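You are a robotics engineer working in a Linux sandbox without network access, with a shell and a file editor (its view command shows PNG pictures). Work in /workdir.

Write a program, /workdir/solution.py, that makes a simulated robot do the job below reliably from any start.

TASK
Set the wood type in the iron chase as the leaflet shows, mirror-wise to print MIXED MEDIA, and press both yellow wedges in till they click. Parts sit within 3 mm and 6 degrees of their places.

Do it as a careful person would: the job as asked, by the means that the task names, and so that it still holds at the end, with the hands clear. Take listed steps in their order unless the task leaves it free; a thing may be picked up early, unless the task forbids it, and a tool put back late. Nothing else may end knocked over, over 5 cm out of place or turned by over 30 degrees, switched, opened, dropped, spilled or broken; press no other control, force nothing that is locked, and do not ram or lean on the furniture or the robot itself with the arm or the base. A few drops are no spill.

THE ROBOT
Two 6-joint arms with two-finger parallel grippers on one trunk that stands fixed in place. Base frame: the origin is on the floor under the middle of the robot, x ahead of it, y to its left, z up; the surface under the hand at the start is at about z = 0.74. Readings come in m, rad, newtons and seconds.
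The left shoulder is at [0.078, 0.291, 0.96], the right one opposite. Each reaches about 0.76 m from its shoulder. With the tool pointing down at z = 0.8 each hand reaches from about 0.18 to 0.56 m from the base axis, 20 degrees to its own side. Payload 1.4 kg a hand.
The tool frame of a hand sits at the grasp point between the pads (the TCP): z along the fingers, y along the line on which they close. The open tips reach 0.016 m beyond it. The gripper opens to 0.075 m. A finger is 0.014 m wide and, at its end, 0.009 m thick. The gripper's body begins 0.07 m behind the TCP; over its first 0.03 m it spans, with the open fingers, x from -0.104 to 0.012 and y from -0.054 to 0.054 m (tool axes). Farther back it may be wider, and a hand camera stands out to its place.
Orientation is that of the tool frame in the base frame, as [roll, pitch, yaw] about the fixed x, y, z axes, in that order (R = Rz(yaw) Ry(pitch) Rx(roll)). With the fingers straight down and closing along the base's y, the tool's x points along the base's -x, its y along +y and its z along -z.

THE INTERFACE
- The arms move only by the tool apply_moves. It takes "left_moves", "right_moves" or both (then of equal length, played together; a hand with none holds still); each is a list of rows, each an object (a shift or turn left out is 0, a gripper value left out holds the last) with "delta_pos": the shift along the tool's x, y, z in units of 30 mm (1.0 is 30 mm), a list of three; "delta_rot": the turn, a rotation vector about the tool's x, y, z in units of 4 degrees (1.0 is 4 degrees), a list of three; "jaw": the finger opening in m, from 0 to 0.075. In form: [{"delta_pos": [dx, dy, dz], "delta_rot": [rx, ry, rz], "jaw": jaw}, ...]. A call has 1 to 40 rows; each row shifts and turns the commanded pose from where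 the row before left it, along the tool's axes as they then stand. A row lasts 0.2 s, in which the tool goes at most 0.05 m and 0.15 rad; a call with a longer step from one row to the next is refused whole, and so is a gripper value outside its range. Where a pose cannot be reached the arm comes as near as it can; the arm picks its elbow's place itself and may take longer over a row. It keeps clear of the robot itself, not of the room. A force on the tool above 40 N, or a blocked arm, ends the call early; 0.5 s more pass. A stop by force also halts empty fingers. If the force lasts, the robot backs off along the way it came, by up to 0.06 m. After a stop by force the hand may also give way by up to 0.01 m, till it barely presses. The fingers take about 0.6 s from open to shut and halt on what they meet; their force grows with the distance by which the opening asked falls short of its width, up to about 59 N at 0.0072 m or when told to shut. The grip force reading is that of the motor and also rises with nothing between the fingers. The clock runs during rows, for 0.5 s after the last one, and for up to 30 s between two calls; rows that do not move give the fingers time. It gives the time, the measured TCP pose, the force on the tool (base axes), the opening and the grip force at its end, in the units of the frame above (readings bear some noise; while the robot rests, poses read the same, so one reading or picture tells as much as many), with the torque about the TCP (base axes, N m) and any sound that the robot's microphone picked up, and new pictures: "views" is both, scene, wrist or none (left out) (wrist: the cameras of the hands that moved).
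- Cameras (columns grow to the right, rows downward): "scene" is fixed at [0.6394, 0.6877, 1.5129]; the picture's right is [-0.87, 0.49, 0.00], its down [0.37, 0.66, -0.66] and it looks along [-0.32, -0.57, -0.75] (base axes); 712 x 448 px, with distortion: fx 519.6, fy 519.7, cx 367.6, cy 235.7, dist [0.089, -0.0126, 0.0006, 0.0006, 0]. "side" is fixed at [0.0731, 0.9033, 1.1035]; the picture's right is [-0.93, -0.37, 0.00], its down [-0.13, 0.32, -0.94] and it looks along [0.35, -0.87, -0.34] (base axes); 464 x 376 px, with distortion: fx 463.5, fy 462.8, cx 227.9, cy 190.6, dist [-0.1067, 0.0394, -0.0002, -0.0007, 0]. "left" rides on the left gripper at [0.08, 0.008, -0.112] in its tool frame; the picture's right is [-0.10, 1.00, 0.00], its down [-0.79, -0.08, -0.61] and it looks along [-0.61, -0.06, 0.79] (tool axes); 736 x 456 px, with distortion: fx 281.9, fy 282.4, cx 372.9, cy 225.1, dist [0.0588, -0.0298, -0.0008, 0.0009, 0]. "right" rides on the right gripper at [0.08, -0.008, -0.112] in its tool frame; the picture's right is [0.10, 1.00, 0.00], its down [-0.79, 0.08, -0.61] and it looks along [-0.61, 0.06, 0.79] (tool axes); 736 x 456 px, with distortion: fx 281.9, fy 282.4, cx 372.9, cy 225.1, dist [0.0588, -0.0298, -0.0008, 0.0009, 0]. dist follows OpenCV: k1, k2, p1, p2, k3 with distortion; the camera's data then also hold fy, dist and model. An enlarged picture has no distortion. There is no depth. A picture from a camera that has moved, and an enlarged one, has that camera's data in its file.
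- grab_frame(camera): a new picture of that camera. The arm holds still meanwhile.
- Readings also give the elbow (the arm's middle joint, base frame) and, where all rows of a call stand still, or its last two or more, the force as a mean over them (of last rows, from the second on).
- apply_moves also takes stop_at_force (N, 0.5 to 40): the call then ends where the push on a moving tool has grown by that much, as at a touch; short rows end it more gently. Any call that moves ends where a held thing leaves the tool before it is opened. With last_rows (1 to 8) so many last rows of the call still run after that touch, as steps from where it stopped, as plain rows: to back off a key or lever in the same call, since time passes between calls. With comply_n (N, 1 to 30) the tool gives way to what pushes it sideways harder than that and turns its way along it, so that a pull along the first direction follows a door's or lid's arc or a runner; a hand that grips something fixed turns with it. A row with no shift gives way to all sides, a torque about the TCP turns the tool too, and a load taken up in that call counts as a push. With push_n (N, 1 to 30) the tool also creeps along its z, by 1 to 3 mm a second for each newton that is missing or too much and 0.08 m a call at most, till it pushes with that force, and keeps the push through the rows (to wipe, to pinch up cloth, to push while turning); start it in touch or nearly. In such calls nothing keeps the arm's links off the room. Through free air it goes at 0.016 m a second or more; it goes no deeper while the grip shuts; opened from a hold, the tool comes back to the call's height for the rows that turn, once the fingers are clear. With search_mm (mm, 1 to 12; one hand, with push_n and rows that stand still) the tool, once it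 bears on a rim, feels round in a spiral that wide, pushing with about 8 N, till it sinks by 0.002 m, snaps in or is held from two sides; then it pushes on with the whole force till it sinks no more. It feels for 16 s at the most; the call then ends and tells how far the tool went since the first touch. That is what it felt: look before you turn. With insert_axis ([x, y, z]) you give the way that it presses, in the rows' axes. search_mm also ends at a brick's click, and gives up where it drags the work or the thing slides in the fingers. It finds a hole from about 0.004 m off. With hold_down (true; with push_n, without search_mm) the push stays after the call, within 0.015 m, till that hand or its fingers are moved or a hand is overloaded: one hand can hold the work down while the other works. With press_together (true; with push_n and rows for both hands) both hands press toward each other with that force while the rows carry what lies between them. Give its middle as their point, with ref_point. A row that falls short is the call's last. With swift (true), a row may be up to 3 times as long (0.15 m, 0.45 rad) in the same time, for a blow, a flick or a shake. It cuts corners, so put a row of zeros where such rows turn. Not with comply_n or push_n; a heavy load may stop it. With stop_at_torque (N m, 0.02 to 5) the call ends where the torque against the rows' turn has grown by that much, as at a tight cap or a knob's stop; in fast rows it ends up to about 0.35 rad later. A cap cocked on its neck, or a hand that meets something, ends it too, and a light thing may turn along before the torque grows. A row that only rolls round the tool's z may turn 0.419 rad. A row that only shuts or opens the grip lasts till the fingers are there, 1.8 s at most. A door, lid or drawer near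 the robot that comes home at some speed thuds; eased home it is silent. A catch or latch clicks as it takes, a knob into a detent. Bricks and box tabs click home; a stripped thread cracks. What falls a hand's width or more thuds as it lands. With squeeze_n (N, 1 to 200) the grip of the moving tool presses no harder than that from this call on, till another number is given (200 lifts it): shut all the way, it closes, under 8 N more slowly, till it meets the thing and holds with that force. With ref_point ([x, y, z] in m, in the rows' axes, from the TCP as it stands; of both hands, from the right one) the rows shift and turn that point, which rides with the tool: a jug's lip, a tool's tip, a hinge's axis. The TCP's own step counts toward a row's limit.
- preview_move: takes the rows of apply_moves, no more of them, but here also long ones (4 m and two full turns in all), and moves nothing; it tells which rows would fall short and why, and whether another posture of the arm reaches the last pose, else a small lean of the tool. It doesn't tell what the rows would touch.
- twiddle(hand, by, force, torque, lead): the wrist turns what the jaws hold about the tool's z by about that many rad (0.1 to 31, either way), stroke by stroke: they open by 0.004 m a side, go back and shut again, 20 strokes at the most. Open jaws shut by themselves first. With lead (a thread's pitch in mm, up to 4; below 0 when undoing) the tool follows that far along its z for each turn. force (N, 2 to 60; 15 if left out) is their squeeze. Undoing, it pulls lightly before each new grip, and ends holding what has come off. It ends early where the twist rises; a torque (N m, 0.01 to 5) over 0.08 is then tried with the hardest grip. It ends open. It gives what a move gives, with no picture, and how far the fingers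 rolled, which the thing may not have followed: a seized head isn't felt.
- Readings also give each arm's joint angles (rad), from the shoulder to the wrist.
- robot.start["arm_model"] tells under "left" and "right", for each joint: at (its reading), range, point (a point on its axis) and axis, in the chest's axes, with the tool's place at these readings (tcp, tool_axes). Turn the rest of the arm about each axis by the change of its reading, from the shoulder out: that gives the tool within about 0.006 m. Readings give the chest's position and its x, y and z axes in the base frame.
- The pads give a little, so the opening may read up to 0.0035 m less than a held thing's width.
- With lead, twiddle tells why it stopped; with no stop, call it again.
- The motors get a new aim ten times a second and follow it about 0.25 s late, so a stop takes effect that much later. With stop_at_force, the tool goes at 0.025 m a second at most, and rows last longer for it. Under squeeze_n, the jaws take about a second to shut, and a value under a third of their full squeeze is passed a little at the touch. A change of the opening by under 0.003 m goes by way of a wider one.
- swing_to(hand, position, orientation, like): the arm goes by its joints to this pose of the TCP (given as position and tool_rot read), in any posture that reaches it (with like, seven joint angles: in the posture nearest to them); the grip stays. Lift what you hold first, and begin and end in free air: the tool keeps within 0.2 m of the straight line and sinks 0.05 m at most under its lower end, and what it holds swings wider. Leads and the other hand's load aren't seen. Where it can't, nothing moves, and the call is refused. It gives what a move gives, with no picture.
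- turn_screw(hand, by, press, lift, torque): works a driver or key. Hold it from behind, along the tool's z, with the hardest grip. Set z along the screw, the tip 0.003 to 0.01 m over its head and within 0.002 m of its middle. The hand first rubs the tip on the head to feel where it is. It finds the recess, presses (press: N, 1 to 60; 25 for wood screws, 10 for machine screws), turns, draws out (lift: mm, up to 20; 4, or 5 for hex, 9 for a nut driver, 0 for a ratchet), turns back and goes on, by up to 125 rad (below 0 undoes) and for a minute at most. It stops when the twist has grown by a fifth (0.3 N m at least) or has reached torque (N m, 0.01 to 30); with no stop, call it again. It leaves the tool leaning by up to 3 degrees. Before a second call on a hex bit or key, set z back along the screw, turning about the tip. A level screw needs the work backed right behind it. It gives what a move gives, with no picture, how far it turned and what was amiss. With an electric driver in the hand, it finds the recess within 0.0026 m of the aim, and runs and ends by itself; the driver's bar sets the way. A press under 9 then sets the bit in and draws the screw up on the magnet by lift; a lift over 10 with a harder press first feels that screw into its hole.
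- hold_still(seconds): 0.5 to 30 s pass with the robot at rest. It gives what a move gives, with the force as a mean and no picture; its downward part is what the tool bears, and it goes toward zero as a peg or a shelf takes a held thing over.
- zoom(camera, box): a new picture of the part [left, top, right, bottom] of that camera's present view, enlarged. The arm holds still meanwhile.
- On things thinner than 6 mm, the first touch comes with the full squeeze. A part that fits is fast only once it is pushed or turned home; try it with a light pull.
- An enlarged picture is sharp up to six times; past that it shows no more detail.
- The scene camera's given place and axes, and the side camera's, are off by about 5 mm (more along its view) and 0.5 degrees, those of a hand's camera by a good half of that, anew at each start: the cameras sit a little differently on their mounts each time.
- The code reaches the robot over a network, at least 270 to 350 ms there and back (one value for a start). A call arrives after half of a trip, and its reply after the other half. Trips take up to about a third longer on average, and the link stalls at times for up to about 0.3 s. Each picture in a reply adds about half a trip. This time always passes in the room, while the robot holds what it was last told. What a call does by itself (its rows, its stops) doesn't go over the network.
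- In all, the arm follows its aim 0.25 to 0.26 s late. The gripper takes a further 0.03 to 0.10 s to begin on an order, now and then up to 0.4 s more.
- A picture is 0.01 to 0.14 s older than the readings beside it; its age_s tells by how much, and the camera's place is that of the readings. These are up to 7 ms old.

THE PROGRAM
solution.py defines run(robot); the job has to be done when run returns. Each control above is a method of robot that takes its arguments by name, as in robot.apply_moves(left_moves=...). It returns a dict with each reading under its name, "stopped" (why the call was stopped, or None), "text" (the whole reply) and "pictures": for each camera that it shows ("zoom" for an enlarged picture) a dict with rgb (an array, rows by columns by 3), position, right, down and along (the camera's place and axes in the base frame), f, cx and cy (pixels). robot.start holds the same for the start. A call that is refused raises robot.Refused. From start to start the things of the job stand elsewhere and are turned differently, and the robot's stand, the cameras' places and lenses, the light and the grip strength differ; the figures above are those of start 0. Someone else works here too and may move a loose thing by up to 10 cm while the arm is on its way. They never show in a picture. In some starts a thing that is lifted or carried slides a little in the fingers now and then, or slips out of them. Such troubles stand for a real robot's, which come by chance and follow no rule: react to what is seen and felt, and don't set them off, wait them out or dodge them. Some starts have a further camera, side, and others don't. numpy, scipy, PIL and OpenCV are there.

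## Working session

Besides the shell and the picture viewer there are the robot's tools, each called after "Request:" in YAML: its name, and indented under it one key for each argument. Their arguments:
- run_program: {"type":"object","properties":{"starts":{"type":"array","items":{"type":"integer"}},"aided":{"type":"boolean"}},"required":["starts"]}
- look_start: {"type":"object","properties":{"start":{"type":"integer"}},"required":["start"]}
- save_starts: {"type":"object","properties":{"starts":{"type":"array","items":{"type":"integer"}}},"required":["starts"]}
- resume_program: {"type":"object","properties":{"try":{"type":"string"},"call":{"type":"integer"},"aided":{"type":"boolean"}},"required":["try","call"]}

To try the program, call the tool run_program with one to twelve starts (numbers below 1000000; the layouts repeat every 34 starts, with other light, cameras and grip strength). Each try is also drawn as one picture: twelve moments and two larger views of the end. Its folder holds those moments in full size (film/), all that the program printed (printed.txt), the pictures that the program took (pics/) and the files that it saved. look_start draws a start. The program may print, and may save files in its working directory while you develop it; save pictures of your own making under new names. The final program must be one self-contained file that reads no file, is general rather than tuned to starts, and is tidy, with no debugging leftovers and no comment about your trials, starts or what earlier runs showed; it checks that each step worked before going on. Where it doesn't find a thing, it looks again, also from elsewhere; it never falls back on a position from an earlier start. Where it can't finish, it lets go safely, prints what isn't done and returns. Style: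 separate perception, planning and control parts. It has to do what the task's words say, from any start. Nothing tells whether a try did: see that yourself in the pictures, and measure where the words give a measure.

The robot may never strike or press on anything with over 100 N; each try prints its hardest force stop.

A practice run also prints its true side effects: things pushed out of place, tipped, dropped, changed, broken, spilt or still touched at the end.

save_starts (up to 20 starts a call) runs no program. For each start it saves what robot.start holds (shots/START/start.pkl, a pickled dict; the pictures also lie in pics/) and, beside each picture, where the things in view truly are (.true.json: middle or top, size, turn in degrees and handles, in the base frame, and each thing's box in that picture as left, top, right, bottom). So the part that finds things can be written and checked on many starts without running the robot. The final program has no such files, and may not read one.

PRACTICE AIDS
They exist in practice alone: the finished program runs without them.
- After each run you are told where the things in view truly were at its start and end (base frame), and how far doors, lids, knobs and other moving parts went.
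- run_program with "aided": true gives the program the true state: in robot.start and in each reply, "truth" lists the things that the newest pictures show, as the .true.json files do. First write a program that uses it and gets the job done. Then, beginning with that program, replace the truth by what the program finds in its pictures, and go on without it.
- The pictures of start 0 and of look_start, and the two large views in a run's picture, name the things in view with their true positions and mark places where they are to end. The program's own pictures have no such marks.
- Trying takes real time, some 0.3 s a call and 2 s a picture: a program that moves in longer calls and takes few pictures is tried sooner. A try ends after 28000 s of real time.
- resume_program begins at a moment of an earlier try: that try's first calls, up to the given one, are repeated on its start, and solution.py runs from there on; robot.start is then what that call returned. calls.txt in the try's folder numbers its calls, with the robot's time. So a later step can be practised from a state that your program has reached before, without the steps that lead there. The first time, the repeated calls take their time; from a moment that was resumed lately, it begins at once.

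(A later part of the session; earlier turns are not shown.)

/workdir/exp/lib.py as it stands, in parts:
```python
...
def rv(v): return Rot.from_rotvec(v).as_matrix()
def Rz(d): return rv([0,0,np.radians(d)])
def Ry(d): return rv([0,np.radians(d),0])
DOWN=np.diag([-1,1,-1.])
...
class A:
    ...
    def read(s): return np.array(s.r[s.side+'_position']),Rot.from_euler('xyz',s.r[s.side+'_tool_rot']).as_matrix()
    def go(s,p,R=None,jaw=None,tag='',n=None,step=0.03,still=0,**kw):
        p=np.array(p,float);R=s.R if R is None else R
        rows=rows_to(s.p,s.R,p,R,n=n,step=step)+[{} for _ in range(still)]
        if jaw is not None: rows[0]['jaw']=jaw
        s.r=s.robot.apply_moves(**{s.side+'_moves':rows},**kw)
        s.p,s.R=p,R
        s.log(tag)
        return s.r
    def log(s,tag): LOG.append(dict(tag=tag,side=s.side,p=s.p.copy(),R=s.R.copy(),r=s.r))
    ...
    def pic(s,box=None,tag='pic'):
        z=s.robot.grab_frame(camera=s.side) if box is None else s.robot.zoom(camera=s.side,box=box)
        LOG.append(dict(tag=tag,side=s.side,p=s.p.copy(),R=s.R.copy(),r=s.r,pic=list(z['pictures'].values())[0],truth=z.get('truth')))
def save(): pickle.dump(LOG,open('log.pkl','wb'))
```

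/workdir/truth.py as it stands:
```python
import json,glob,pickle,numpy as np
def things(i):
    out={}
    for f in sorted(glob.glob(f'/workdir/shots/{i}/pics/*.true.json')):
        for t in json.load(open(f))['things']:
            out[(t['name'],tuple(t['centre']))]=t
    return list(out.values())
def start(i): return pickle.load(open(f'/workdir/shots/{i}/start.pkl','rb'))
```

```bash
cd /workdir; d=$(ls -d runs/*|tail -1); python3 - <<EOF
import pickle,numpy as np
from scipy.spatial.transform import Rotation as Rot
np.set_printoptions(precision=2,suppress=True,linewidth=200)
L=pickle.load(open('$d/log.pkl','rb'))
p0=L[0]['p']
for i,l in enumerate(L):
    r=l['r']
    if i>52 and i%3: continue
    e=Rot.from_matrix(Rot.from_euler('xyz',r['left_tool_rot']).as_matrix()@l['R'].T).as_rotvec(degrees=True)
    print(l['tag'],r['time_s'],(l['p']-p0)*1e3,(np.array(r['left_position'])-p0)*1e3,e,r['left_contact_force'])
EOF
python3 -c "import matplotlib; print(matplotlib.__version__)"; which gcc g++; python3 -c "import numba"
```

```text
go 3.9 [0. 0. 0.] [-9.  10.5 18. ] [-0.17 -0.41  7.22] [0.8, 1.0, 1.1]
hold 5.3 [0. 0. 0.] [-9.1 10.5 17.8] [-0.18 -0.35  7.22] [-1.1, 0.9, -0.6]
hold 7.1 [0. 0. 0.] [-9.1 10.4 17.8] [-0.18 -0.35  7.22] [-2.0, 2.0, 0.6]
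hold 11.0 [0. 0. 0.] [-9.1 10.2 17.7] [-0.18 -0.35  7.22] [-1.6, 1.4, 0.4]
ax0 12.1 [1. 0. 0.] [-9.4 10.1 17.1] [-0.07 -0.33  7.22] [-2.1, 1.9, 0.5]
ax0 13.2 [2. 0. 0.] [-9.2 10.3 16.7] [ 0.03 -0.2   7.1 ] [-2.5, 2.3, 0.8]
ax0 14.4 [3. 0. 0.] [-7.9  9.7 16.1] [-0.08 -0.22  7.1 ] [-3.6, 2.5, -0.3]
ax0 15.6 [4. 0. 0.] [-7.   9.7 16.6] [-0.18 -0.35  6.99] [-2.3, 2.3, 0.6]
ax0 16.7 [5. 0. 0.] [-6.4  9.7 16.1] [-0.18 -0.35  6.99] [-2.6, 1.5, 0.3]
ax0 17.8 [6. 0. 0.] [-5.3  9.2 16.3] [-0.23 -0.42  6.99] [-2.7, 1.8, 0.3]
ax0 18.9 [7. 0. 0.] [-3.4  8.1 16.7] [-0.32 -0.55  6.99] [-2.8, 2.4, 0.4]
ax0 20.0 [8. 0. 0.] [-2.9  8.7 16.5] [-0.32 -0.55  6.93] [-4.6, 2.0, -1.4]
ax0 21.2 [9. 0. 0.] [-1.6  7.7 16.5] [-0.42 -0.68  6.82] [-3.2, 1.6, -0.8]
ax0 22.3 [10.  0.  0.] [-1.1  7.6 15.7] [-0.42 -0.68  6.82] [-3.3, 1.9, -0.9]
ax0 23.3 [11.  0.  0.] [-0.1  7.5 15.9] [-0.42 -0.68  6.7 ] [-4.2, 1.9, -0.5]
ax0 24.5 [12.  0.  0.] [ 0.4  7.  15.9] [-0.42 -0.68  6.7 ] [-3.8, 0.7, -0.2]
ax0 25.7 [11.  0.  0.] [ 0.7  6.8 15.8] [-0.41 -0.73  6.7 ] [-2.2, 1.7, 0.6]
ax0 26.9 [10.  0.  0.] [ 0.7  6.9 15.9] [-0.42 -0.68  6.7 ] [-0.9, 1.0, 0.0]
ax0 28.0 [9. 0. 0.] [ 0.6  6.5 16. ] [-0.53 -0.75  6.7 ] [0.9, -0.3, -0.1]
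ax0 29.1 [8. 0. 0.] [ 0.3  6.7 15.7] [-0.42 -0.68  6.7 ] [1.7, -0.6, 0.7]
ax0 30.2 [7. 0. 0.] [-0.6  6.8 15. ] [-0.33 -0.55  6.59] [0.2, -1.3, 0.9]
ax0 31.4 [6. 0. 0.] [-1.4  7.2 14.7] [-0.22 -0.47  6.59] [1.3, -1.4, 0.9]
ax0 32.5 [5. 0. 0.] [-2.7  7.9 13.6] [-0.08 -0.22  6.59] [1.5, -1.4, 0.7]
ax0 33.6 [4. 0. 0.] [-3.7  7.9 13.2] [ 0.13 -0.07  6.53] [1.4, -0.9, 0.8]
ax0 34.7 [3. 0. 0.] [-5.5  8.6 12. ] [0.27 0.13 6.47] [2.6, -2.2, 0.3]
ax0 35.9 [2. 0. 0.] [-6.   9.4 11. ] [0.37 0.26 6.47] [3.5, -2.6, 1.4]
ax0 37.0 [1. 0. 0.] [-7.5  9.8 10. ] [0.51 0.46 6.53] [2.7, -1.5, 0.1]
ax0 38.1 [0. 0. 0.] [-8.7  9.7  9.3] [0.51 0.46 6.53] [3.5, -2.0, 0.4]
ax0 39.3 [-1.  0.  0.] [-8.7  9.9  9.4] [0.51 0.46 6.53] [3.4, -1.0, -0.2]
ax0 40.4 [-2.  0.  0.] [-8.8  9.9  9.4] [0.51 0.46 6.53] [4.0, -2.4, -0.5]
ax0 41.4 [-3.  0.  0.] [-8.8  9.8  9.4] [0.51 0.46 6.53] [3.2, -1.0, -1.1]
ax0 42.6 [-4.  0.  0.] [-8.9  9.8  9.4] [0.51 0.46 6.53] [1.9, -1.7, 0.6]
ax0 43.8 [-5.  0.  0.] [-8.9  9.8  9.5] [0.51 0.46 6.53] [2.5, -1.7, 0.1]
ax0 44.9 [-6.  0.  0.] [-9.   9.8  9.5] [0.51 0.46 6.53] [2.9, -1.4, -0.5]
ax0 46.1 [-7.  0.  0.] [-9.   9.8  9.5] [0.51 0.46 6.53] [2.4, -1.7, 0.2]
ax0 47.3 [-8.  0.  0.] [-9.   9.8  9.5] [0.51 0.46 6.53] [2.4, -1.3, 0.3]
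ax0 48.4 [-9.  0.  0.] [-9.1  9.8  9.5] [0.51 0.46 6.53] [3.1, -1.9, -0.1]
ax0 49.5 [-10.   0.   0.] [-9.1  9.7  9.5] [0.51 0.46 6.53] [2.7, -1.1, -0.1]
ax0 50.6 [-11.   0.   0.] [-9.2  9.7  9.5] [0.51 0.46 6.53] [3.1, -1.2, -0.5]
ax0 51.7 [-12.   0.   0.] [-9.2  9.7  9.6] [0.51 0.46 6.53] [3.0, -1.1, -0.5]
ax0 52.8 [-11.   0.   0.] [-9.2 10.   9.6] [0.51 0.46 6.53] [2.0, -1.4, -0.9]
ax0 53.9 [-10.   0.   0.] [-9.1 10.2  9.6] [0.63 0.47 6.53] [1.0, 0.5, -1.4]
ax0 55.1 [-9.  0.  0.] [-8.9 10.8  9.8] [0.63 0.47 6.59] [-0.8, 1.0, -0.6]
ax0 56.2 [-8.  0.  0.] [-7.6 10.5 10.6] [0.46 0.39 6.59] [-2.5, 1.5, -0.4]
ax0 57.3 [-7.  0.  0.] [-6.6  9.8 11.4] [0.27 0.13 6.7 ] [-2.5, 0.9, -1.0]
ax0 58.4 [-6.  0.  0.] [-4.2  9.1 13.1] [ 0.03 -0.2   6.7 ] [-0.2, 0.0, -2.0]
ax0 59.6 [-5.  0.  0.] [-3.8  8.5 13.7] [-0.08 -0.22  6.7 ] [-1.8, 1.7, -1.0]
ax0 60.8 [-4.  0.  0.] [-2.6  7.6 14.7] [-0.22 -0.47  6.7 ] [-2.9, 1.5, 0.1]
ax0 61.9 [-3.  0.  0.] [-1.6  7.3 16. ] [-0.21 -0.53  6.7 ] [-5.3, 3.1, 0.7]
ax0 63.1 [-2.  0.  0.] [-0.6  7.  16. ] [-0.33 -0.55  6.7 ] [-3.3, 1.9, -0.9]
ax0 64.2 [-1.  0.  0.] [ 0.4  7.5 15.8] [-0.33 -0.55  6.7 ] [-3.2, 1.3, -0.7]
ax0 65.3 [0. 0. 0.] [ 1.5  7.8 15.8] [-0.33 -0.55  6.7 ] [-3.0, 2.6, -0.5]
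ax1 66.4 [0. 1. 0.] [ 2.   8.4 16.2] [-0.33 -0.55  6.7 ] [-2.0, 0.9, 0.2]
ax1 68.7 [0. 3. 0.] [ 2.4  8.9 16.1] [-0.31 -0.66  6.7 ] [-1.1, -0.3, 0.4]
ax1 72.0 [0. 6. 0.] [ 2.3 12.4 14.3] [-0.08 -0.28  6.7 ] [3.0, -3.2, -0.6]
ax1 75.4 [0. 9. 0.] [ 0.8 16.1 12. ] [0.27 0.13 6.81] [2.4, -1.8, -0.6]
ax1 78.8 [ 0. 12.  0.] [-0.3 19.9 10.2] [0.5  0.51 6.82] [2.8, -2.1, 1.3]
ax1 82.0 [0. 9. 0.] [-0.4 19.7 10.1] [0.5  0.51 6.82] [0.6, -0.8, -1.5]
ax1 85.3 [0. 6. 0.] [ 0.6 17.1 11.5] [0.33 0.14 6.59] [-2.0, 1.4, -0.7]
ax1 88.7 [0. 3. 0.] [ 2.8 14.7 13.6] [-0.07 -0.33  6.59] [-3.0, 1.6, -0.7]
ax1 92.0 [0. 0. 0.] [ 4.5 11.  15.9] [-0.33 -0.55  6.59] [-3.1, 1.2, -0.4]
ax1 95.3 [ 0. -3.  0.] [ 4.7  7.7 16.6] [-0.31 -0.66  6.53] [-2.0, 2.8, -0.3]
ax1 98.7 [ 0. -6.  0.] [ 5.2  5.3 15.9] [-0.33 -0.55  6.53] [-4.1, 3.4, -1.4]
ax1 102.2 [ 0. -9.  0.] [ 5.4  1.4 15.8] [-0.33 -0.55  6.53] [-4.8, 3.4, 0.4]
ax1 105.6 [  0. -12.   0.] [ 5.2 -1.1 16.1] [-0.33 -0.55  6.53] [-2.1, 2.0, -1.2]
ax1 109.0 [ 0. -9.  0.] [ 6.  -0.8 16.2] [-0.42 -0.68  6.53] [1.0, -1.0, 0.7]
ax1 112.6 [ 0. -6.  0.] [ 3.7  2.4 13.8] [ 0.01 -0.09  6.7 ] [1.4, -1.2, 0.0]
ax1 115.9 [ 0. -3.  0.] [ 2.2  4.4 11.9] [0.27 0.13 6.7 ] [1.7, -2.8, -1.0]
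ax1 119.3 [0. 0. 0.] [0.6 8.1 9.8] [0.56 0.52 6.7 ] [2.2, -2.7, -0.2]
ax2 122.7 [0. 0. 3.] [ 0.6  8.4 10.9] [0.56 0.52 6.7 ] [1.6, -1.3, -1.1]
ax2 126.1 [0. 0. 6.] [ 0.5  8.6 12.3] [0.56 0.52 6.82] [0.1, -1.2, -1.6]
ax2 129.5 [0. 0. 9.] [-0.4  9.5 14.8] [0.61 0.59 6.7 ] [-0.1, -0.4, -1.9]
ax2 133.0 [ 0.  0. 12.] [-0.7  9.8 17.7] [0.61 0.59 6.7 ] [-0.3, 0.1, -1.4]
ax2 136.3 [0. 0. 9.] [-0.3  9.5 17.6] [0.57 0.47 6.7 ] [1.5, -1.2, -1.5]
ax2 139.7 [0. 0. 6.] [ 0.6  9.2 17.5] [0.46 0.39 6.76] [0.4, -0.7, -0.8]
ax2 143.1 [0. 0. 3.] [ 1.7  8.  16.9] [0.22 0.07 6.81] [0.5, -1.0, 0.3]
ax2 146.5 [0. 0. 0.] [ 2.5  7.7 15.3] [ 0.01 -0.09  6.81] [1.5, -1.7, 0.4]
ax2 149.7 [ 0.  0. -3.] [ 2.6  7.8 13.3] [-0.08 -0.22  6.81] [-1.2, -0.1, 1.5]
ax2 153.1 [ 0.  0. -6.] [ 3.3  7.2 12.2] [-0.22 -0.47  6.82] [0.9, -0.7, -0.3]
ax2 156.5 [ 0.  0. -9.] [ 3.9  6.9 10.2] [-0.31 -0.66  6.76] [-0.3, -0.3, 0.5]
ax2 159.9 [  0.   0. -12.] [3.7 7.1 8.3] [-0.37 -0.67  6.76] [0.1, -0.5, 0.5]
ax2 163.3 [ 0.  0. -9.] [3.4 7.4 8.3] [-0.33 -0.55  6.76] [0.0, -0.8, 0.2]
ax2 166.6 [ 0.  0. -6.] [3.  7.9 8.6] [-0.23 -0.42  6.82] [-1.8, 1.0, 1.2]
ax2 169.9 [ 0.  0. -3.] [1.7 9.  9.7] [ 0.01 -0.09  6.76] [-2.1, 2.1, -1.5]
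ax2 173.3 [0. 0. 0.] [ 1.6  9.  11.3] [0.11 0.05 6.76] [-2.2, 0.3, -0.7]Traceback (most recent call last):
  File "<string>", line 1, in <module>
    import matplotlib; print(matplotlib.__version__)
    ^^^^^^^^^^^^^^^^^
ModuleNotFoundError: No module named 'matplotlib'
which: no gcc in (/usr/local/sbin:/usr/local/bin:/usr/sbin:/usr/bin:/sbin:/bin)
which: no g++ in (/usr/local/sbin:/usr/local/bin:/usr/sbin:/usr/bin:/sbin:/bin)
Traceback (most recent call last):
  File "<string>", line 1, in <module>
    import numba
ModuleNotFoundError: No module named 'numba'
```

```bash
cd /workdir; d=$(ls -d runs/*|tail -1); ls -la --time-style=full-iso $d; python3 - <<EOF
import pickle,numpy as np
L=pickle.load(open('$d/log.pkl','rb'))
print(L[0]['r']['text'])
std=set(L[1]['r'].keys())
print(std)
for i,l in enumerate(L):
    x=[ln for ln in l['r']['text'].split('\n') if not any(ln.startswith(k) for k in std) and 'allow a turn' not in ln]
    if x: print(i,x)
L=pickle.load(open('runs/006_start0/log.pkl','rb'))
EOF
grep -h "out of reach" runs/005*/printed.txt
```

```text
total 1896
drwxr-xr-x 4 agent agent    4096 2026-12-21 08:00:41.896598484 +0000 .
drwxr-xr-x 7 agent agent    4096 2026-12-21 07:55:44.492588235 +0000 ..
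-rw-r--r-- 1 agent agent    3355 1970-01-01 00:00:00.000000000 +0000 calls.txt
drwxr-xr-x 2 agent agent    4096 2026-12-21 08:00:41.856598483 +0000 film
-rw-r--r-- 1 agent agent 1612780 1970-01-01 00:00:00.000000000 +0000 film.png
-rw-r--r-- 1 agent agent  299856 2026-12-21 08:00:22.596597819 +0000 log.pkl
drwxr-xr-x 2 agent agent    4096 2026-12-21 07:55:46.107093479 +0000 pics
-rw-r--r-- 1 agent agent       0 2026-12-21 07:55:45.838589685 +0000 printed.txt
-rw-r--r-- 1 agent agent    2050 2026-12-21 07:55:44.501129857 +0000 solution.py
time_s: 3.9
left_position: [0.391, 0.0905, 0.848]
left_tool_rot: [3.135, 0.004, 1.784]
left_contact_force: [0.8, 1.0, 1.1]
left_torque: [0.03, 0.06, 0.09]
left_finger_gap: 0.0751
left_gripper_force: 0.0
left_joint angles: [0.641, 0.665, 0.0, 1.466, 1.005, 1.574, -0.717]
left_elbow: [0.2066, 0.1897, 1.1689]
left hand out of reach, approached as far as the arm can: row 15 (row 15: the arm would meet the other arm; short by 0.015 m and 0.105 rad)
right_position: [0.2648, -0.0694, 0.9956]
right_tool_rot: [-3.138, 0.007, -3.137]
right_contact_force: [-0.2, -0.1, 0.2]
right_torque: [0.0, 0.02, -0.01]
right_finger_gap: 0.0748
right_gripper_force: 0.0
right_joint angles: [0.75, 0.258, 0.0, 1.47, 1.41, 1.578, 0.747]
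right_elbow: [0.1232, -0.2402, 1.2156]
left joints allow a turn about the tool's z of: [0.0, -2.793]
chest position: [0.0002, -0.0002, 0.96]
chest axes: [[1.0, 0.0, 0.0], [0.0, 1.0, 0.0], [0.0, 0.0, 1.0]]
{'chest position', 'right_torque', 'left_joint angles', 'right_tool_rot', 'right_elbow', 'right_mean force', 'right_joint angles', 'pictures', 'chest axes', 'stopped', 'left_finger_gap', 'right_gripper_force', 'time_s', 'right_position', 'left_contact_force', 'right_finger_gap', 'left_gripper_force', 'right_contact_force', 'left_mean force', 'left_position', 'text', 'left_tool_rot', 'left_elbow', 'left_torque'}
0 ['left hand out of reach, approached as far as the arm can: row 15 (row 15: the arm would meet the other arm; short by 0.015 m and 0.105 rad)']
left hand out of reach, approached as far as the arm can: row 13 (row 13: the arm can't take that pose from this posture; short by 0.021 m and 0.035 rad)
left hand out of reach, approached as far as the arm can: row 7 (row 7: joint 4 at its end (1 is at the shoulder); short by 0.029 m and 0.0 rad)
```

```bash
cd /workdir; cat > exp/kin.py <<'EOF'
class Kin:
    def __init__(s,m,chest):
        k=[0,1,3,4,5,6]
        s.at=np.array(m['at'])[k];s.rng=np.array(m['range'])[k]
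        s.pt=np.array(m['point'])[k]+chest;s.ax=np.array(m['axis'])[k];s.ax/=np.linalg.norm(s.ax,axis=1)[:,None]
        s.tcp=np.array(m['tcp'])+chest
        u,_,v=np.linalg.svd(np.array(m['tool_axes']).T);s.R=u@v
    def fk(s,q,jac=False):
        R=np.eye(3);t=np.zeros(3);P=[];A=[]
        for i in range(6):
            P.append(R@s.pt[i]+t);A.append(R@s.ax[i])
            Q=rv(s.ax[i]*(q[i]-s.at[i]));t=t+R@(s.pt[i]-Q@s.pt[i]);R=R@Q
        p=R@s.tcp+t
        if jac:
            A=np.array(A);return p,R@s.R,np.vstack([np.cross(A,p-np.array(P)).T,A.T])
        return p,R@s.R
    def ik(s,p,R,q):
        q=np.array(q,float)
        for _ in range(30):
            a,B,J=s.fk(q,True);e=np.r_[p-a,Rot.from_matrix(R@B.T).as_rotvec()]
            if np.abs(e).max()<1e-7:break
            d=np.linalg.solve(J.T@J+1e-6*np.eye(6),J.T@e);q+=d*min(1,0.3/np.abs(d).max())
        return q
def joints(r,side): return np.array(r[side+'_joint angles'])[[0,1,3,4,5,6]]
def pose(r,side): return np.array(r[side+'_position']),Rot.from_euler('xyz',r[side+'_tool_rot']).as_matrix()
EOF
cat > exp/an.py <<'EOF'
exec(open('/workdir/exp/lib.py').read());exec(open('/workdir/exp/kin.py').read())
import sys,glob;sys.path.insert(0,'/workdir')
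from truth import *
np.set_printoptions(precision=2,suppress=True,linewidth=200)
EOF
python3 - <<'EOF'
exec(open('/workdir/exp/an.py').read())
np.set_printoptions(precision=4)
for i in (0,1,2,7):
  s=start(i)
  for side in ('left','right'):
    K=Kin(s['arm_model'][side],np.array([0,0,.96]))
    # zero-configuration description
    R=np.eye(3);t=np.zeros(3);P=[];A=[]
    q=np.array([0,0,np.pi/2,np.pi/2,np.pi/2,0])
    for j in range(6):
        P.append(R@K.pt[j]+t);A.append(R@K.ax[j])
        Q=rv(K.ax[j]*(q[j]-K.at[j]));t=t+R@(K.pt[j]-Q@K.pt[j]);R=R@Q
    if i<2 and side=='left' or i==0: print(np.hstack([P,A]))
    print(i,side,K.fk(q)[0],K.fk(q)[1].ravel())
s=start(0);K=Kin(s['arm_model']['left'],np.array([0,0,.96]))
L=pickle.load(open('runs/006_start0/log.pkl','rb'))
for l in L[::30]:
    p,R=K.fk(joints(l['r'],'left'));a,B=pose(l['r'],'left')
    print((p-a)*1e3,Rot.from_matrix(R@B.T).as_rotvec()*1e3)
EOF
```

```text
[[ 0.06    0.3     0.9191  0.      0.     -1.    ]
 [ 0.08    0.3     0.96   -0.      1.      0.    ]
 [ 0.08    0.2999  1.224  -0.      1.      0.    ]
 [ 0.325   0.3     1.284  -0.      1.      0.    ]
 [ 0.3645  0.2999  1.21    1.      0.      0.0001]
 [ 0.325   0.3     1.1747 -0.0001  0.      1.    ]]
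0 left [0.2811 0.3    1.0437] [-1.      0.      0.0001  0.      1.     -0.0001 -0.0001 -0.0001 -1.    ]
[[ 0.06   -0.3     0.9191  0.      0.      1.    ]
 [ 0.08   -0.3     0.96    0.0001  1.      0.    ]
 [ 0.08   -0.2999  1.224   0.0001  1.      0.    ]
 [ 0.325  -0.3     1.284   0.0001  1.      0.    ]
 [ 0.3645 -0.3     1.21   -1.      0.0001  0.0002]
 [ 0.325  -0.3     1.1747 -0.0001 -0.0001 -1.    ]]
0 right [ 0.281  -0.3     1.0437] [-1.      0.0001 -0.0001  0.0001  1.     -0.      0.0001 -0.     -1.    ]
[[ 0.06    0.3     0.9191  0.      0.     -1.    ]
 [ 0.08    0.3     0.96    0.      1.      0.    ]
 [ 0.08    0.2999  1.224   0.      1.     -0.    ]
 [ 0.325   0.3     1.284   0.      1.     -0.    ]
 [ 0.3645  0.3     1.2099  1.     -0.     -0.0001]
 [ 0.325   0.3     1.1747  0.0001  0.      1.    ]]
1 left [0.281  0.3    1.0436] [-1.      0.     -0.0001  0.      1.     -0.      0.0001 -0.     -1.    ]
1 right [ 0.281  -0.3     1.0437] [-1.      0.      0.0001  0.      1.     -0.0001 -0.0001 -0.0001 -1.    ]
2 left [0.2811 0.3    1.0437] [-1.      0.0001  0.0001  0.0001  1.      0.0001 -0.0001  0.0001 -1.    ]
2 right [ 0.281  -0.3     1.0437] [-1.      0.      0.0001  0.      1.      0.0001 -0.0001  0.0001 -1.    ]
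7 left [0.281  0.3001 1.0437] [-1.      0.0001 -0.      0.0001  1.      0.0001  0.      0.0001 -1.    ]
7 right [ 0.281  -0.3001  1.0437] [-1.      0.0001  0.0001  0.0001  1.     -0.     -0.0001 -0.     -1.    ]
[-0.3262 -0.5225 -0.0022] [ 1.6511  0.8643 -0.4447]
[-0.375   0.3094 -0.5041] [1.8156 1.7408 0.5059]
[-0.0937 -0.1341  0.0246] [ 0.2616  0.5362 -1.4542]
[-0.1107 -0.2474 -0.3475] [ 0.8651  0.7311 -1.4767]
[ 0.4872  0.5025 -0.1271] [-0.099   0.0379 -0.45  ]
```

```bash
cd /workdir; cat exp/lib.py exp/kin.py > solution.py; cat >> solution.py <<'EOF'
import time
def box_at(a,P,z):
    c=robot0.start['pictures'][a.side]
    p0,R0=pose(robot0.start,a.side);p,R=a.read()
    Rc=R@R0.T@np.array([c['right'],c['down'],c['along']]).T;pc=p+R@R0.T@(c['position']-p0)
    v=Rc.T@(P-pc);u=c['f']*v[0]/v[2]+c['cx'];w=c['f']*v[1]/v[2]+c['cy']
    W,H=736/z,456/z
    x=np.clip(u-W/2,0,736-W);y=np.clip(w-H/2,0,456-H)
    return [int(x),int(y),int(x+W),int(y+H)]
def run(robot):
    global robot0;robot0=robot
    t0=time.time()
    T=robot.start['truth']
    T=T['things'] if isinstance(T,dict) else T
    a=A(robot,'left');b=A(robot,'right')
    b.go([0.27,-0.36,0.97],DOWN)
    C=np.array([t for t in T if 'chase' in t['name']][0]['centre'])
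    for (dx,dy,z,yaw,pit) in [(0.06,0,0.92,0,0),(0.06,0,0.87,0,-15),(0.04,0,0.85,0,20),(0.03,-0.03,0.87,-45,0),(0.0,-0.05,0.87,-90,0),(0.03,0.0,0.81,-85,0),(-0.03,0.0,0.81,-85,0),(0,0,0.83,-90,20),(-0.04,-0.03,0.88,-135,0),(0.03,0.05,0.87,45,0),(0.0,0.07,0.87,75,0)]:
        t=time.time();r=a.go([C[0]+dx,C[1]+dy,z],Rz(yaw)@Ry(-pit)@DOWN,still=2);t1=time.time()
        a.pic(box_at(a,C,1.5),tag='chase')
        print('move %.1f sim %.1f pic %.1f'%(t1-t,r['time_s'],time.time()-t1),'out of reach' in r['text'])
    def views(a,names):
        sh=np.array([0.06,0.3 if a.side=='left' else -0.3])
        for n in names:
            c=[np.array(t['centre']) for t in T if n in t['name']]
            P=min(c,key=lambda c:abs(np.linalg.norm(c[:2]-sh)-0.33))
            az=np.degrees(np.arctan2(*(P[:2]-sh)[::-1]))
            for yaw,pit,off,h in ((0,-20,0.03,0.09),(70,0,0.02,0.06)):
                R=Rz(az+yaw)@Ry(-pit)@DOWN
                p=P+Rz(az+yaw)@np.array([off,0,h])
                if np.linalg.norm(P[:2]-sh)>0.42 and yaw==0: R=Rz(az-80)@DOWN;p=P+Rz(az-80)@np.array([0.04,0,0.06])
                a.go(p,R,still=2);a.pic(box_at(a,P,3.2),tag=n)
    views(a,['letter m','letter x','letter d','letter a'])
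    a.go([0.3,0.36,0.97],DOWN)
    views(b,['letter e','letter i','diamond','star','wedge'])
    b.go([0.45,-0.1,0.98],Ry(-40)@DOWN)
    for j in (0.075,0.04,0.0):
        b.go(b.p,jaw=j,still=3);b.pic([180,130,560,366],tag='finger')
    save();print(time.time()-t0)
EOF
```

```text
(no output)
```

Request:
run_program:
  starts: [0,6]
  aided: true

```text
start 0: the program ran to its end; ended at 148 s after 67 calls; force stops 0; side effects: none; picture: runs/007_start0/film.png
truly, at the start (base frame, m): iron chase middle [0.386, 0.06, 0.754], turned -84.0 degrees; letter m block middle [0.368, 0.458, 0.755], turned -37.0 degrees; letter i block middle [0.256, -0.009, 0.752], turned 72.0 degrees; letter x block middle [0.349, 0.359, 0.758], turned -149.0 degrees; letter e block middle [0.34, -0.17, 0.758], turned -106.0 degrees; letter d block middle [0.267, 0.359, 0.755], turned 93.0 degrees; red diamond block middle [0.326, -0.253, 0.758], turned 75.0 degrees; blue star block middle [0.4, -0.32, 0.758], turned 39.0 degrees; letter m block middle [0.276, 0.228, 0.757], turned -39.0 degrees; letter e block middle [0.533, -0.123, 0.758], turned -31.0 degrees; letter d block middle [0.554, 0.283, 0.758], turned -19.0 degrees; letter i block middle [0.468, -0.251, 0.758], turned -148.0 degrees; letter a block middle [0.48, 0.419, 0.758], turned -44.0 degrees; spacing bar middle [0.54, -0.001, 0.752], turned -61.0 degrees; yellow wedge middle [0.557, 0.207, 0.756], turned 40.0 degrees; yellow wedge middle [0.516, -0.241, 0.756], turned 146.0 degrees
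truly, at the end (base frame, m): iron chase middle [0.386, 0.06, 0.754], turned -84.0 degrees; letter m block middle [0.368, 0.458, 0.755], turned -37.0 degrees; letter i block middle [0.256, -0.009, 0.752], turned 72.0 degrees; letter x block middle [0.349, 0.359, 0.758], turned -149.0 degrees; letter e block middle [0.34, -0.17, 0.758], turned -106.0 degrees; letter d block middle [0.267, 0.359, 0.755], turned 93.0 degrees; red diamond block middle [0.326, -0.253, 0.758], turned 75.0 degrees; blue star block middle [0.4, -0.32, 0.758], turned 39.0 degrees; letter m block middle [0.276, 0.228, 0.757], turned -39.0 degrees; letter e block middle [0.533, -0.123, 0.758], turned -31.0 degrees; letter d block middle [0.554, 0.283, 0.758], turned -19.0 degrees; letter i block middle [0.468, -0.251, 0.758], turned -148.0 degrees; letter a block middle [0.48, 0.419, 0.758], turned -44.0 degrees; spacing bar middle [0.54, -0.001, 0.752], turned -61.0 degrees; yellow wedge middle [0.557, 0.207, 0.756], turned 40.0 degrees; yellow wedge middle [0.516, -0.241, 0.756], turned 146.0 degrees
move 3.7 sim 5.4 pic 2.8 True
move 2.0 sim 7.1 pic 2.0 True
move 4.4 sim 10.4 pic 2.1 False
move 5.3 sim 14.1 pic 2.1 False
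move 4.9 sim 17.6 pic 2.7 False
move 2.9 sim 20.2 pic 1.9 False
move 3.1 sim 22.6 pic 2.1 False
move 3.4 sim 25.5 pic 2.0 False
move 5.1 sim 29.2 pic 2.6 False
move 11.5 sim 37.6 pic 2.6 False
move 4.0 sim 40.8 pic 2.0 False
216.9935245513916

start 6: the program ran to its end; ended at 129 s after 67 calls; force stops 0; side effects: none; picture: runs/007_start6/film.png
truly, at the start (base frame, m): iron chase middle [0.429, 0.0, 0.754], turned -90.0 degrees; letter m block middle [0.38, 0.36, 0.758], turned -118.0 degrees; letter i block middle [0.621, -0.05, 0.758], turned -108.0 degrees; letter x block middle [0.331, -0.043, 0.758], turned -9.0 degrees; letter e block middle [0.529, -0.122, 0.758], turned -86.0 degrees; letter d block middle [0.453, 0.248, 0.758], turned 7.0 degrees; red diamond block middle [0.348, -0.313, 0.758], turned 148.0 degrees; blue star block middle [0.586, -0.142, 0.758], turned -164.0 degrees; letter m block middle [0.333, 0.182, 0.758], turned 130.0 degrees; letter e block middle [0.519, -0.221, 0.758], turned -93.0 degrees; letter d block middle [0.54, 0.32, 0.758], turned 16.0 degrees; letter i block middle [0.545, -0.352, 0.758], turned -103.0 degrees; letter a block middle [0.602, 0.295, 0.758], turned -42.0 degrees; spacing bar middle [0.574, -0.001, 0.752], turned -88.0 degrees; yellow wedge middle [0.532, 0.025, 0.756], turned 25.0 degrees; yellow wedge middle [0.563, -0.299, 0.756], turned -70.0 degrees
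truly, at the end (base frame, m): iron chase middle [0.429, 0.0, 0.754], turned -90.0 degrees; letter m block middle [0.38, 0.36, 0.758], turned -118.0 degrees; letter i block middle [0.621, -0.05, 0.758], turned -108.0 degrees; letter x block middle [0.331, -0.043, 0.758], turned -9.0 degrees; letter e block middle [0.529, -0.122, 0.758], turned -86.0 degrees; letter d block middle [0.453, 0.248, 0.758], turned 7.0 degrees; red diamond block middle [0.348, -0.313, 0.758], turned 148.0 degrees; blue star block middle [0.586, -0.142, 0.758], turned -164.0 degrees; letter m block middle [0.333, 0.182, 0.758], turned 130.0 degrees; letter e block middle [0.519, -0.221, 0.758], turned -93.0 degrees; letter d block middle [0.54, 0.32, 0.758], turned 16.0 degrees; letter i block middle [0.54, -0.375, 0.754], turned 13.0 degrees; letter a block middle [0.602, 0.295, 0.758], turned -42.0 degrees; spacing bar middle [0.574, -0.001, 0.752], turned -88.0 degrees; yellow wedge middle [0.532, 0.025, 0.756], turned 25.0 degrees; yellow wedge middle [0.56, -0.29, 0.756], turned -41.0 degrees
move 5.0 sim 5.6 pic 2.8 True
move 1.9 sim 7.2 pic 1.9 True
move 3.8 sim 10.3 pic 2.0 False
move 4.7 sim 13.9 pic 2.6 False
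move 5.0 sim 17.2 pic 2.0 False
move 2.7 sim 19.6 pic 2.4 False
move 2.6 sim 21.8 pic 2.1 False
move 2.7 sim 24.3 pic 2.0 False
move 5.0 sim 28.0 pic 2.4 False
move 11.4 sim 36.2 pic 2.4 False
move 4.0 sim 39.1 pic 1.9 False
209.67698645591736
```

```bash
cd /workdir; ls -d runs/*; ls -la --time-style=full-iso runs/00[78]*/*.{txt,pkl,py,png}
```

```text
runs/002_start1
runs/003_start0
runs/004_start0
runs/005_start0
runs/006_start0
runs/007_start0
runs/007_start6
-rw-r--r-- 1 agent agent     1257 1970-01-01 00:00:00.000000000 +0000 runs/007_start0/calls.txt
-rw-r--r-- 1 agent agent  1755633 1970-01-01 00:00:00.000000000 +0000 runs/007_start0/film.png
-rw-r--r-- 1 agent agent 32330195 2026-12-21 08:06:39.320610803 +0000 runs/007_start0/log.pkl
-rw-r--r-- 1 agent agent      367 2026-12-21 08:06:39.320610803 +0000 runs/007_start0/printed.txt
-rw-r--r-- 1 agent agent     5091 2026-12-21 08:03:00.070708087 +0000 runs/007_start0/solution.py
-rw-r--r-- 1 agent agent     1253 1970-01-01 00:00:00.000000000 +0000 runs/007_start6/calls.txt
-rw-r--r-- 1 agent agent  1669952 1970-01-01 00:00:00.000000000 +0000 runs/007_start6/film.png
-rw-r--r-- 1 agent agent 32331497 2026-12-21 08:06:31.848610545 +0000 runs/007_start6/log.pkl
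-rw-r--r-- 1 agent agent      368 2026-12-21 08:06:31.848610545 +0000 runs/007_start6/printed.txt
-rw-r--r-- 1 agent agent     5091 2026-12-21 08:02:59.679600887 +0000 runs/007_start6/solution.py
```

```bash
cd /workdir; cat > exp/mont.py <<'EOF'
import cv2,numpy as np
def mont(ims,path,cols=4,w=490,rot=False,labels=None):
    out=[]
    for i,im in enumerate(ims):
        h=int(w*456/736);im=cv2.resize(im,(w,h),interpolation=cv2.INTER_AREA)
        if rot: im=np.ascontiguousarray(im[::-1,::-1])
        cv2.putText(im,str(labels[i] if labels else i),(3,16),0,0.55,(255,255,0),2)
        out.append(im)
    while len(out)%cols: out.append(out[0]*0)
    cv2.imwrite(path,np.vstack([np.hstack(out[i:i+cols]) for i in range(0,len(out),cols)])[...,::-1])
EOF
python3 - <<'EOF'
exec(open('/workdir/exp/an.py').read());exec(open('/workdir/exp/mont.py').read())
L=pickle.load(open('runs/007_start0/log.pkl','rb'))
P=[l for l in L if 'pic' in l]
mont([l['pic']['rgb'] for l in P],'pics/a.png',cols=5,w=400)
for l in L:
    if 'pic' not in l and 'out of reach' in l['r']['text']: print([x for x in l['r']['text'].split('\n') if 'out of' in x])
EOF
```

```text
['left hand out of reach, approached as far as the arm can: row 8 (row 8: joint 4 at its end (1 is at the shoulder); short by 0.009 m and 0.0 rad)']
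['left hand out of reach, approached as far as the arm can: row 1 (row 1: joint 4 at its end (1 is at the shoulder); short by 0.012 m and 0.07 rad)']
['right hand out of reach, approached as far as the arm can: row 8 (row 8: joint 4 at its end (1 is at the shoulder); short by 0.003 m and 0.017 rad)']
["right hand out of reach, approached as far as the arm can: row 11 (row 11: the arm would meet the robot's body; short by 0.002 m and 0.07 rad)"]
```

View /workdir/pics/a.png

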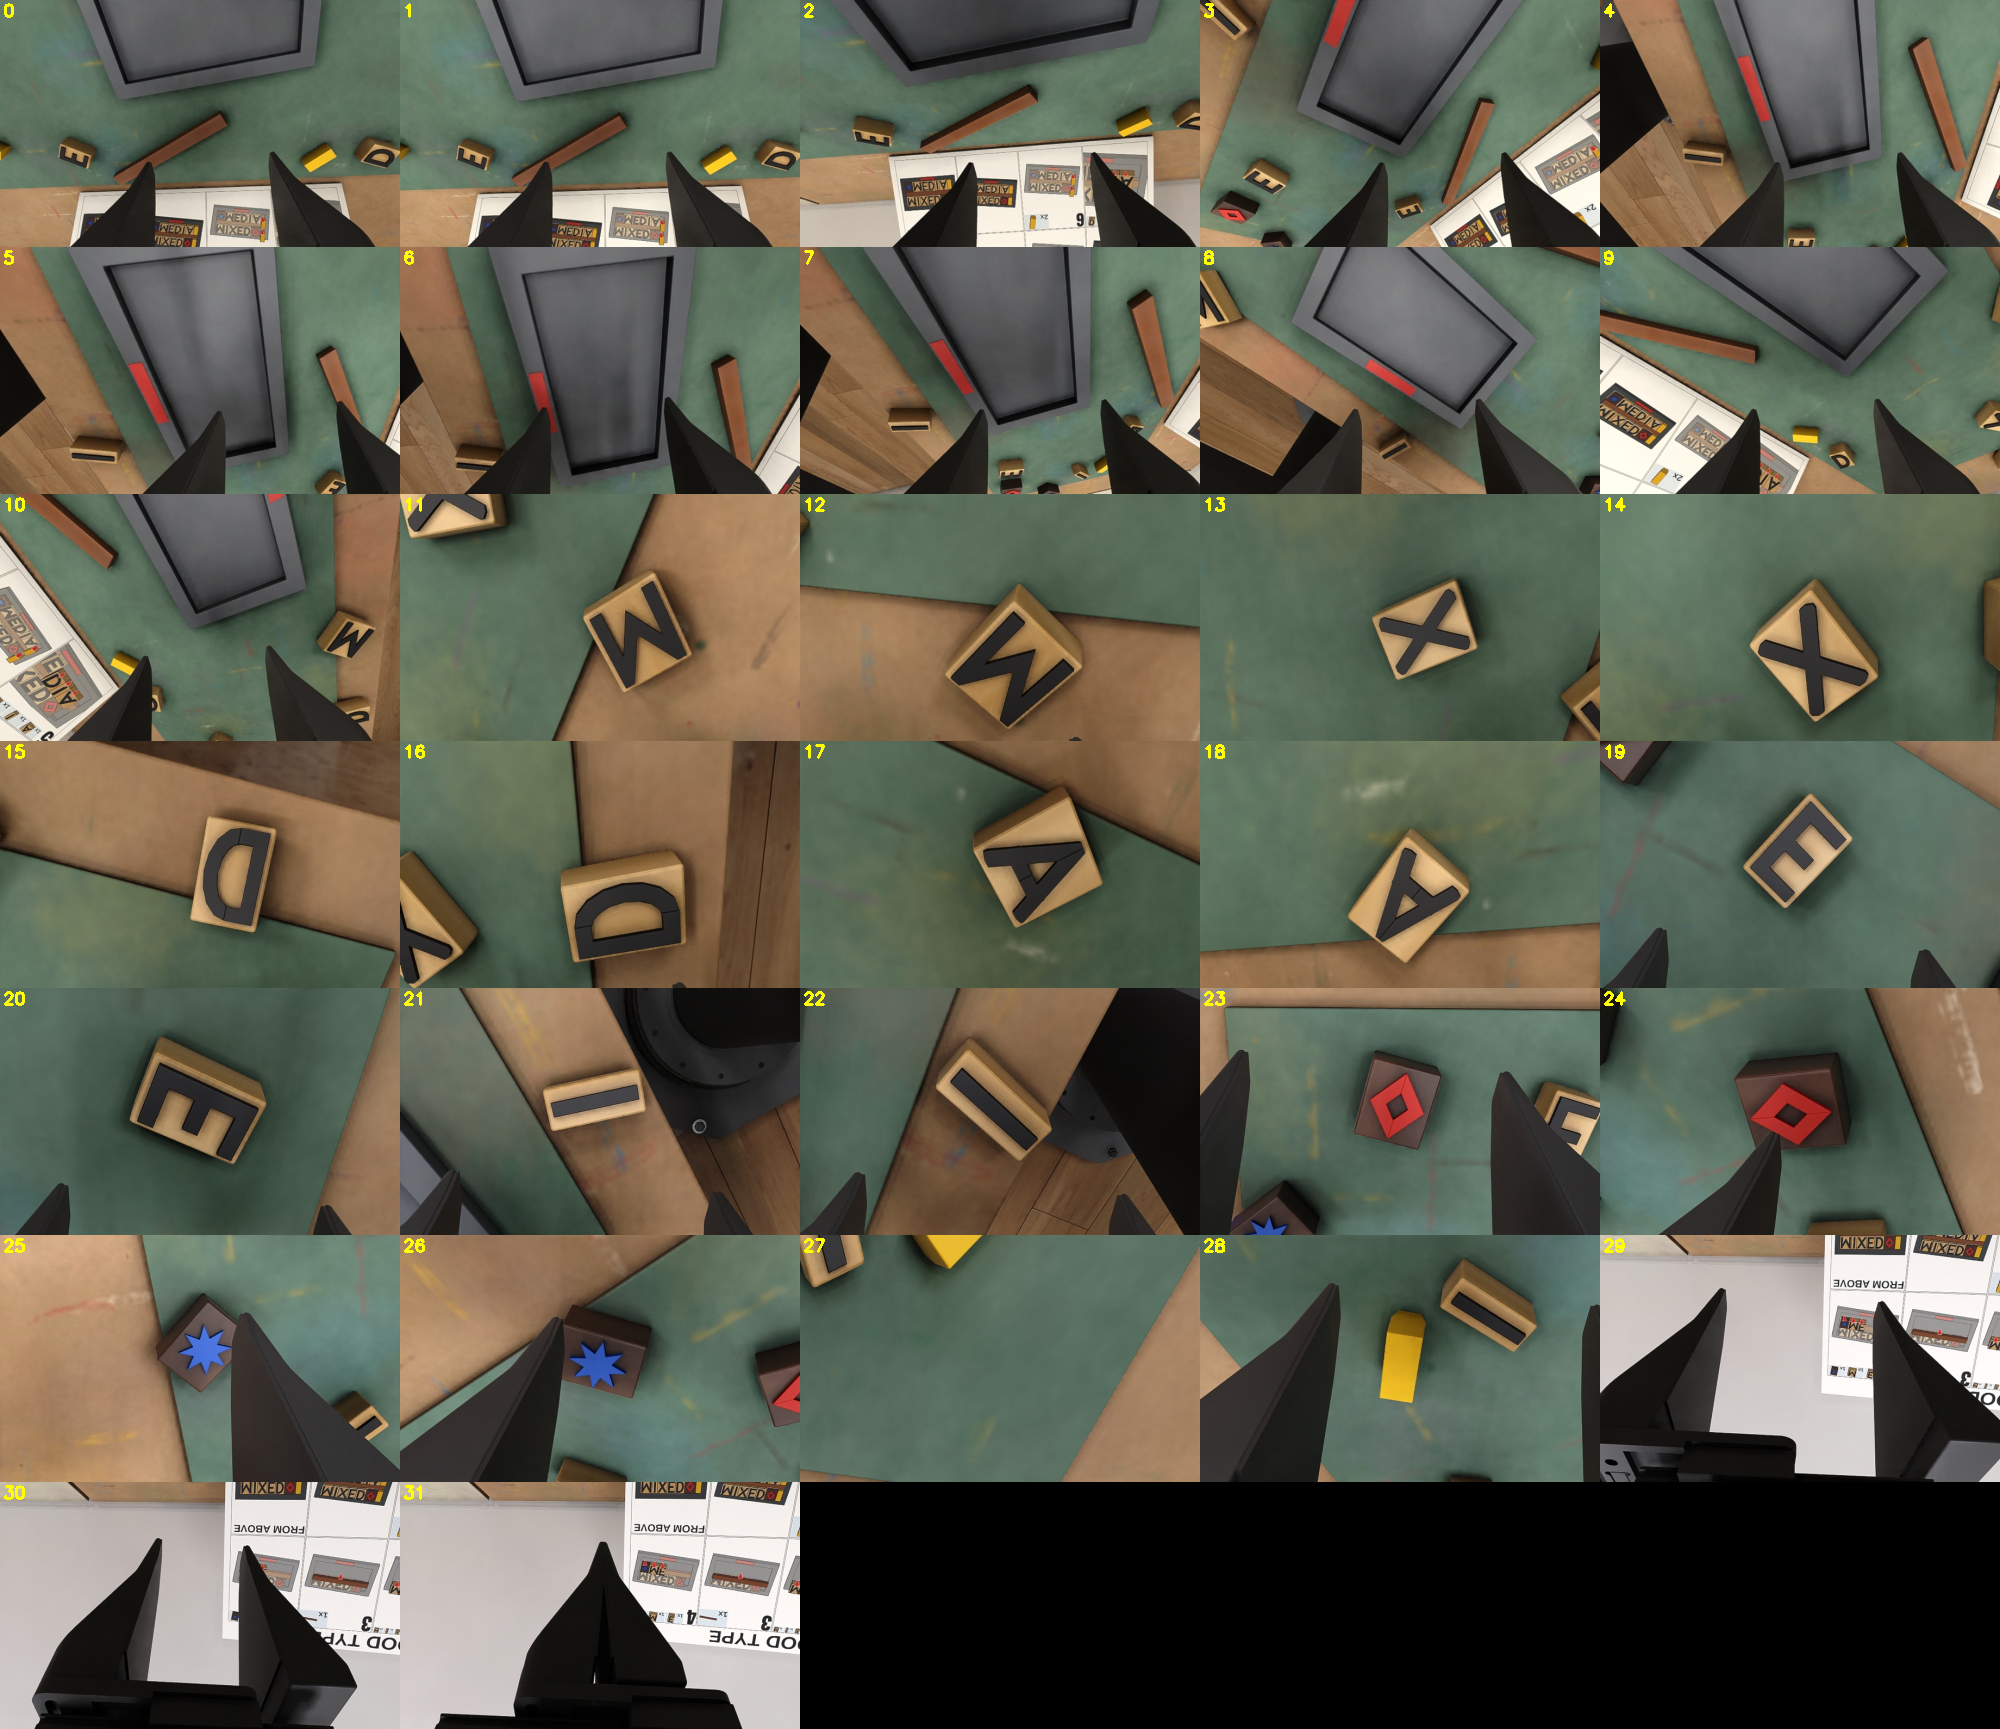

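```bash
cd /workdir; cat >> exp/mont.py <<'EOF'
def crop(im,cx,cy,r=130,s=2,grid=20):
    x0,y0=int(cx-r),int(cy-r)
    M=np.array([[s,0,-x0*s+(s-1)/2],[0,s,-y0*s+(s-1)/2]],float)
    o=cv2.warpAffine(im,M,(2*r*s,2*r*s),flags=cv2.INTER_CUBIC)
    for x in range(-(-x0//grid)*grid,x0+2*r,grid):
        cv2.line(o,((x-x0)*s,0),((x-x0)*s,6),(255,255,255),1)
        if x%(2*grid)==0: cv2.putText(o,str(x),((x-x0)*s-12,18),0,0.4,(255,255,255),1)
    for y in range(-(-y0//grid)*grid,y0+2*r,grid):
        cv2.line(o,(0,(y-y0)*s),(6,(y-y0)*s),(255,255,255),1)
        if y%(2*grid)==0: cv2.putText(o,str(y),(8,(y-y0)*s+4),0,0.4,(255,255,255),1)
    return o
def grid(ims,path,cols):
    ims=list(ims)
    while len(ims)%cols: ims.append(ims[0]*0)
    cv2.imwrite(path,np.vstack([np.hstack(ims[i:i+cols]) for i in range(0,len(ims),cols)])[...,::-1])
EOF
python3 - <<'EOF'
exec(open('/workdir/exp/an.py').read());exec(open('/workdir/exp/mont.py').read())
L=pickle.load(open('runs/007_start0/log.pkl','rb'))
P=[l for l in L if 'pic' in l]
C={11:(438,253),13:(415,248),15:(430,245),18:(385,285),19:(364,202),21:(358,206),23:(364,206),26:(368,212),28:(375,225)}
grid([crop(P[i]['pic']['rgb'],*c,r=130) for i,c in C.items()],'pics/a.png',3)
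print({k:v for k,v in P[11]['pic'].items() if k!='rgb'})
EOF
```

```text
{'position': array([0.33, 0.47, 1.  ]), 'right': array([-0.35,  0.93, -0.13]), 'down': array([0.77, 0.36, 0.52]), 'along': array([ 0.53,  0.08, -0.85]), 'f': 912.0, 'cx': 330.1, 'cy': 615.0, 'age_s': 0.119}
```

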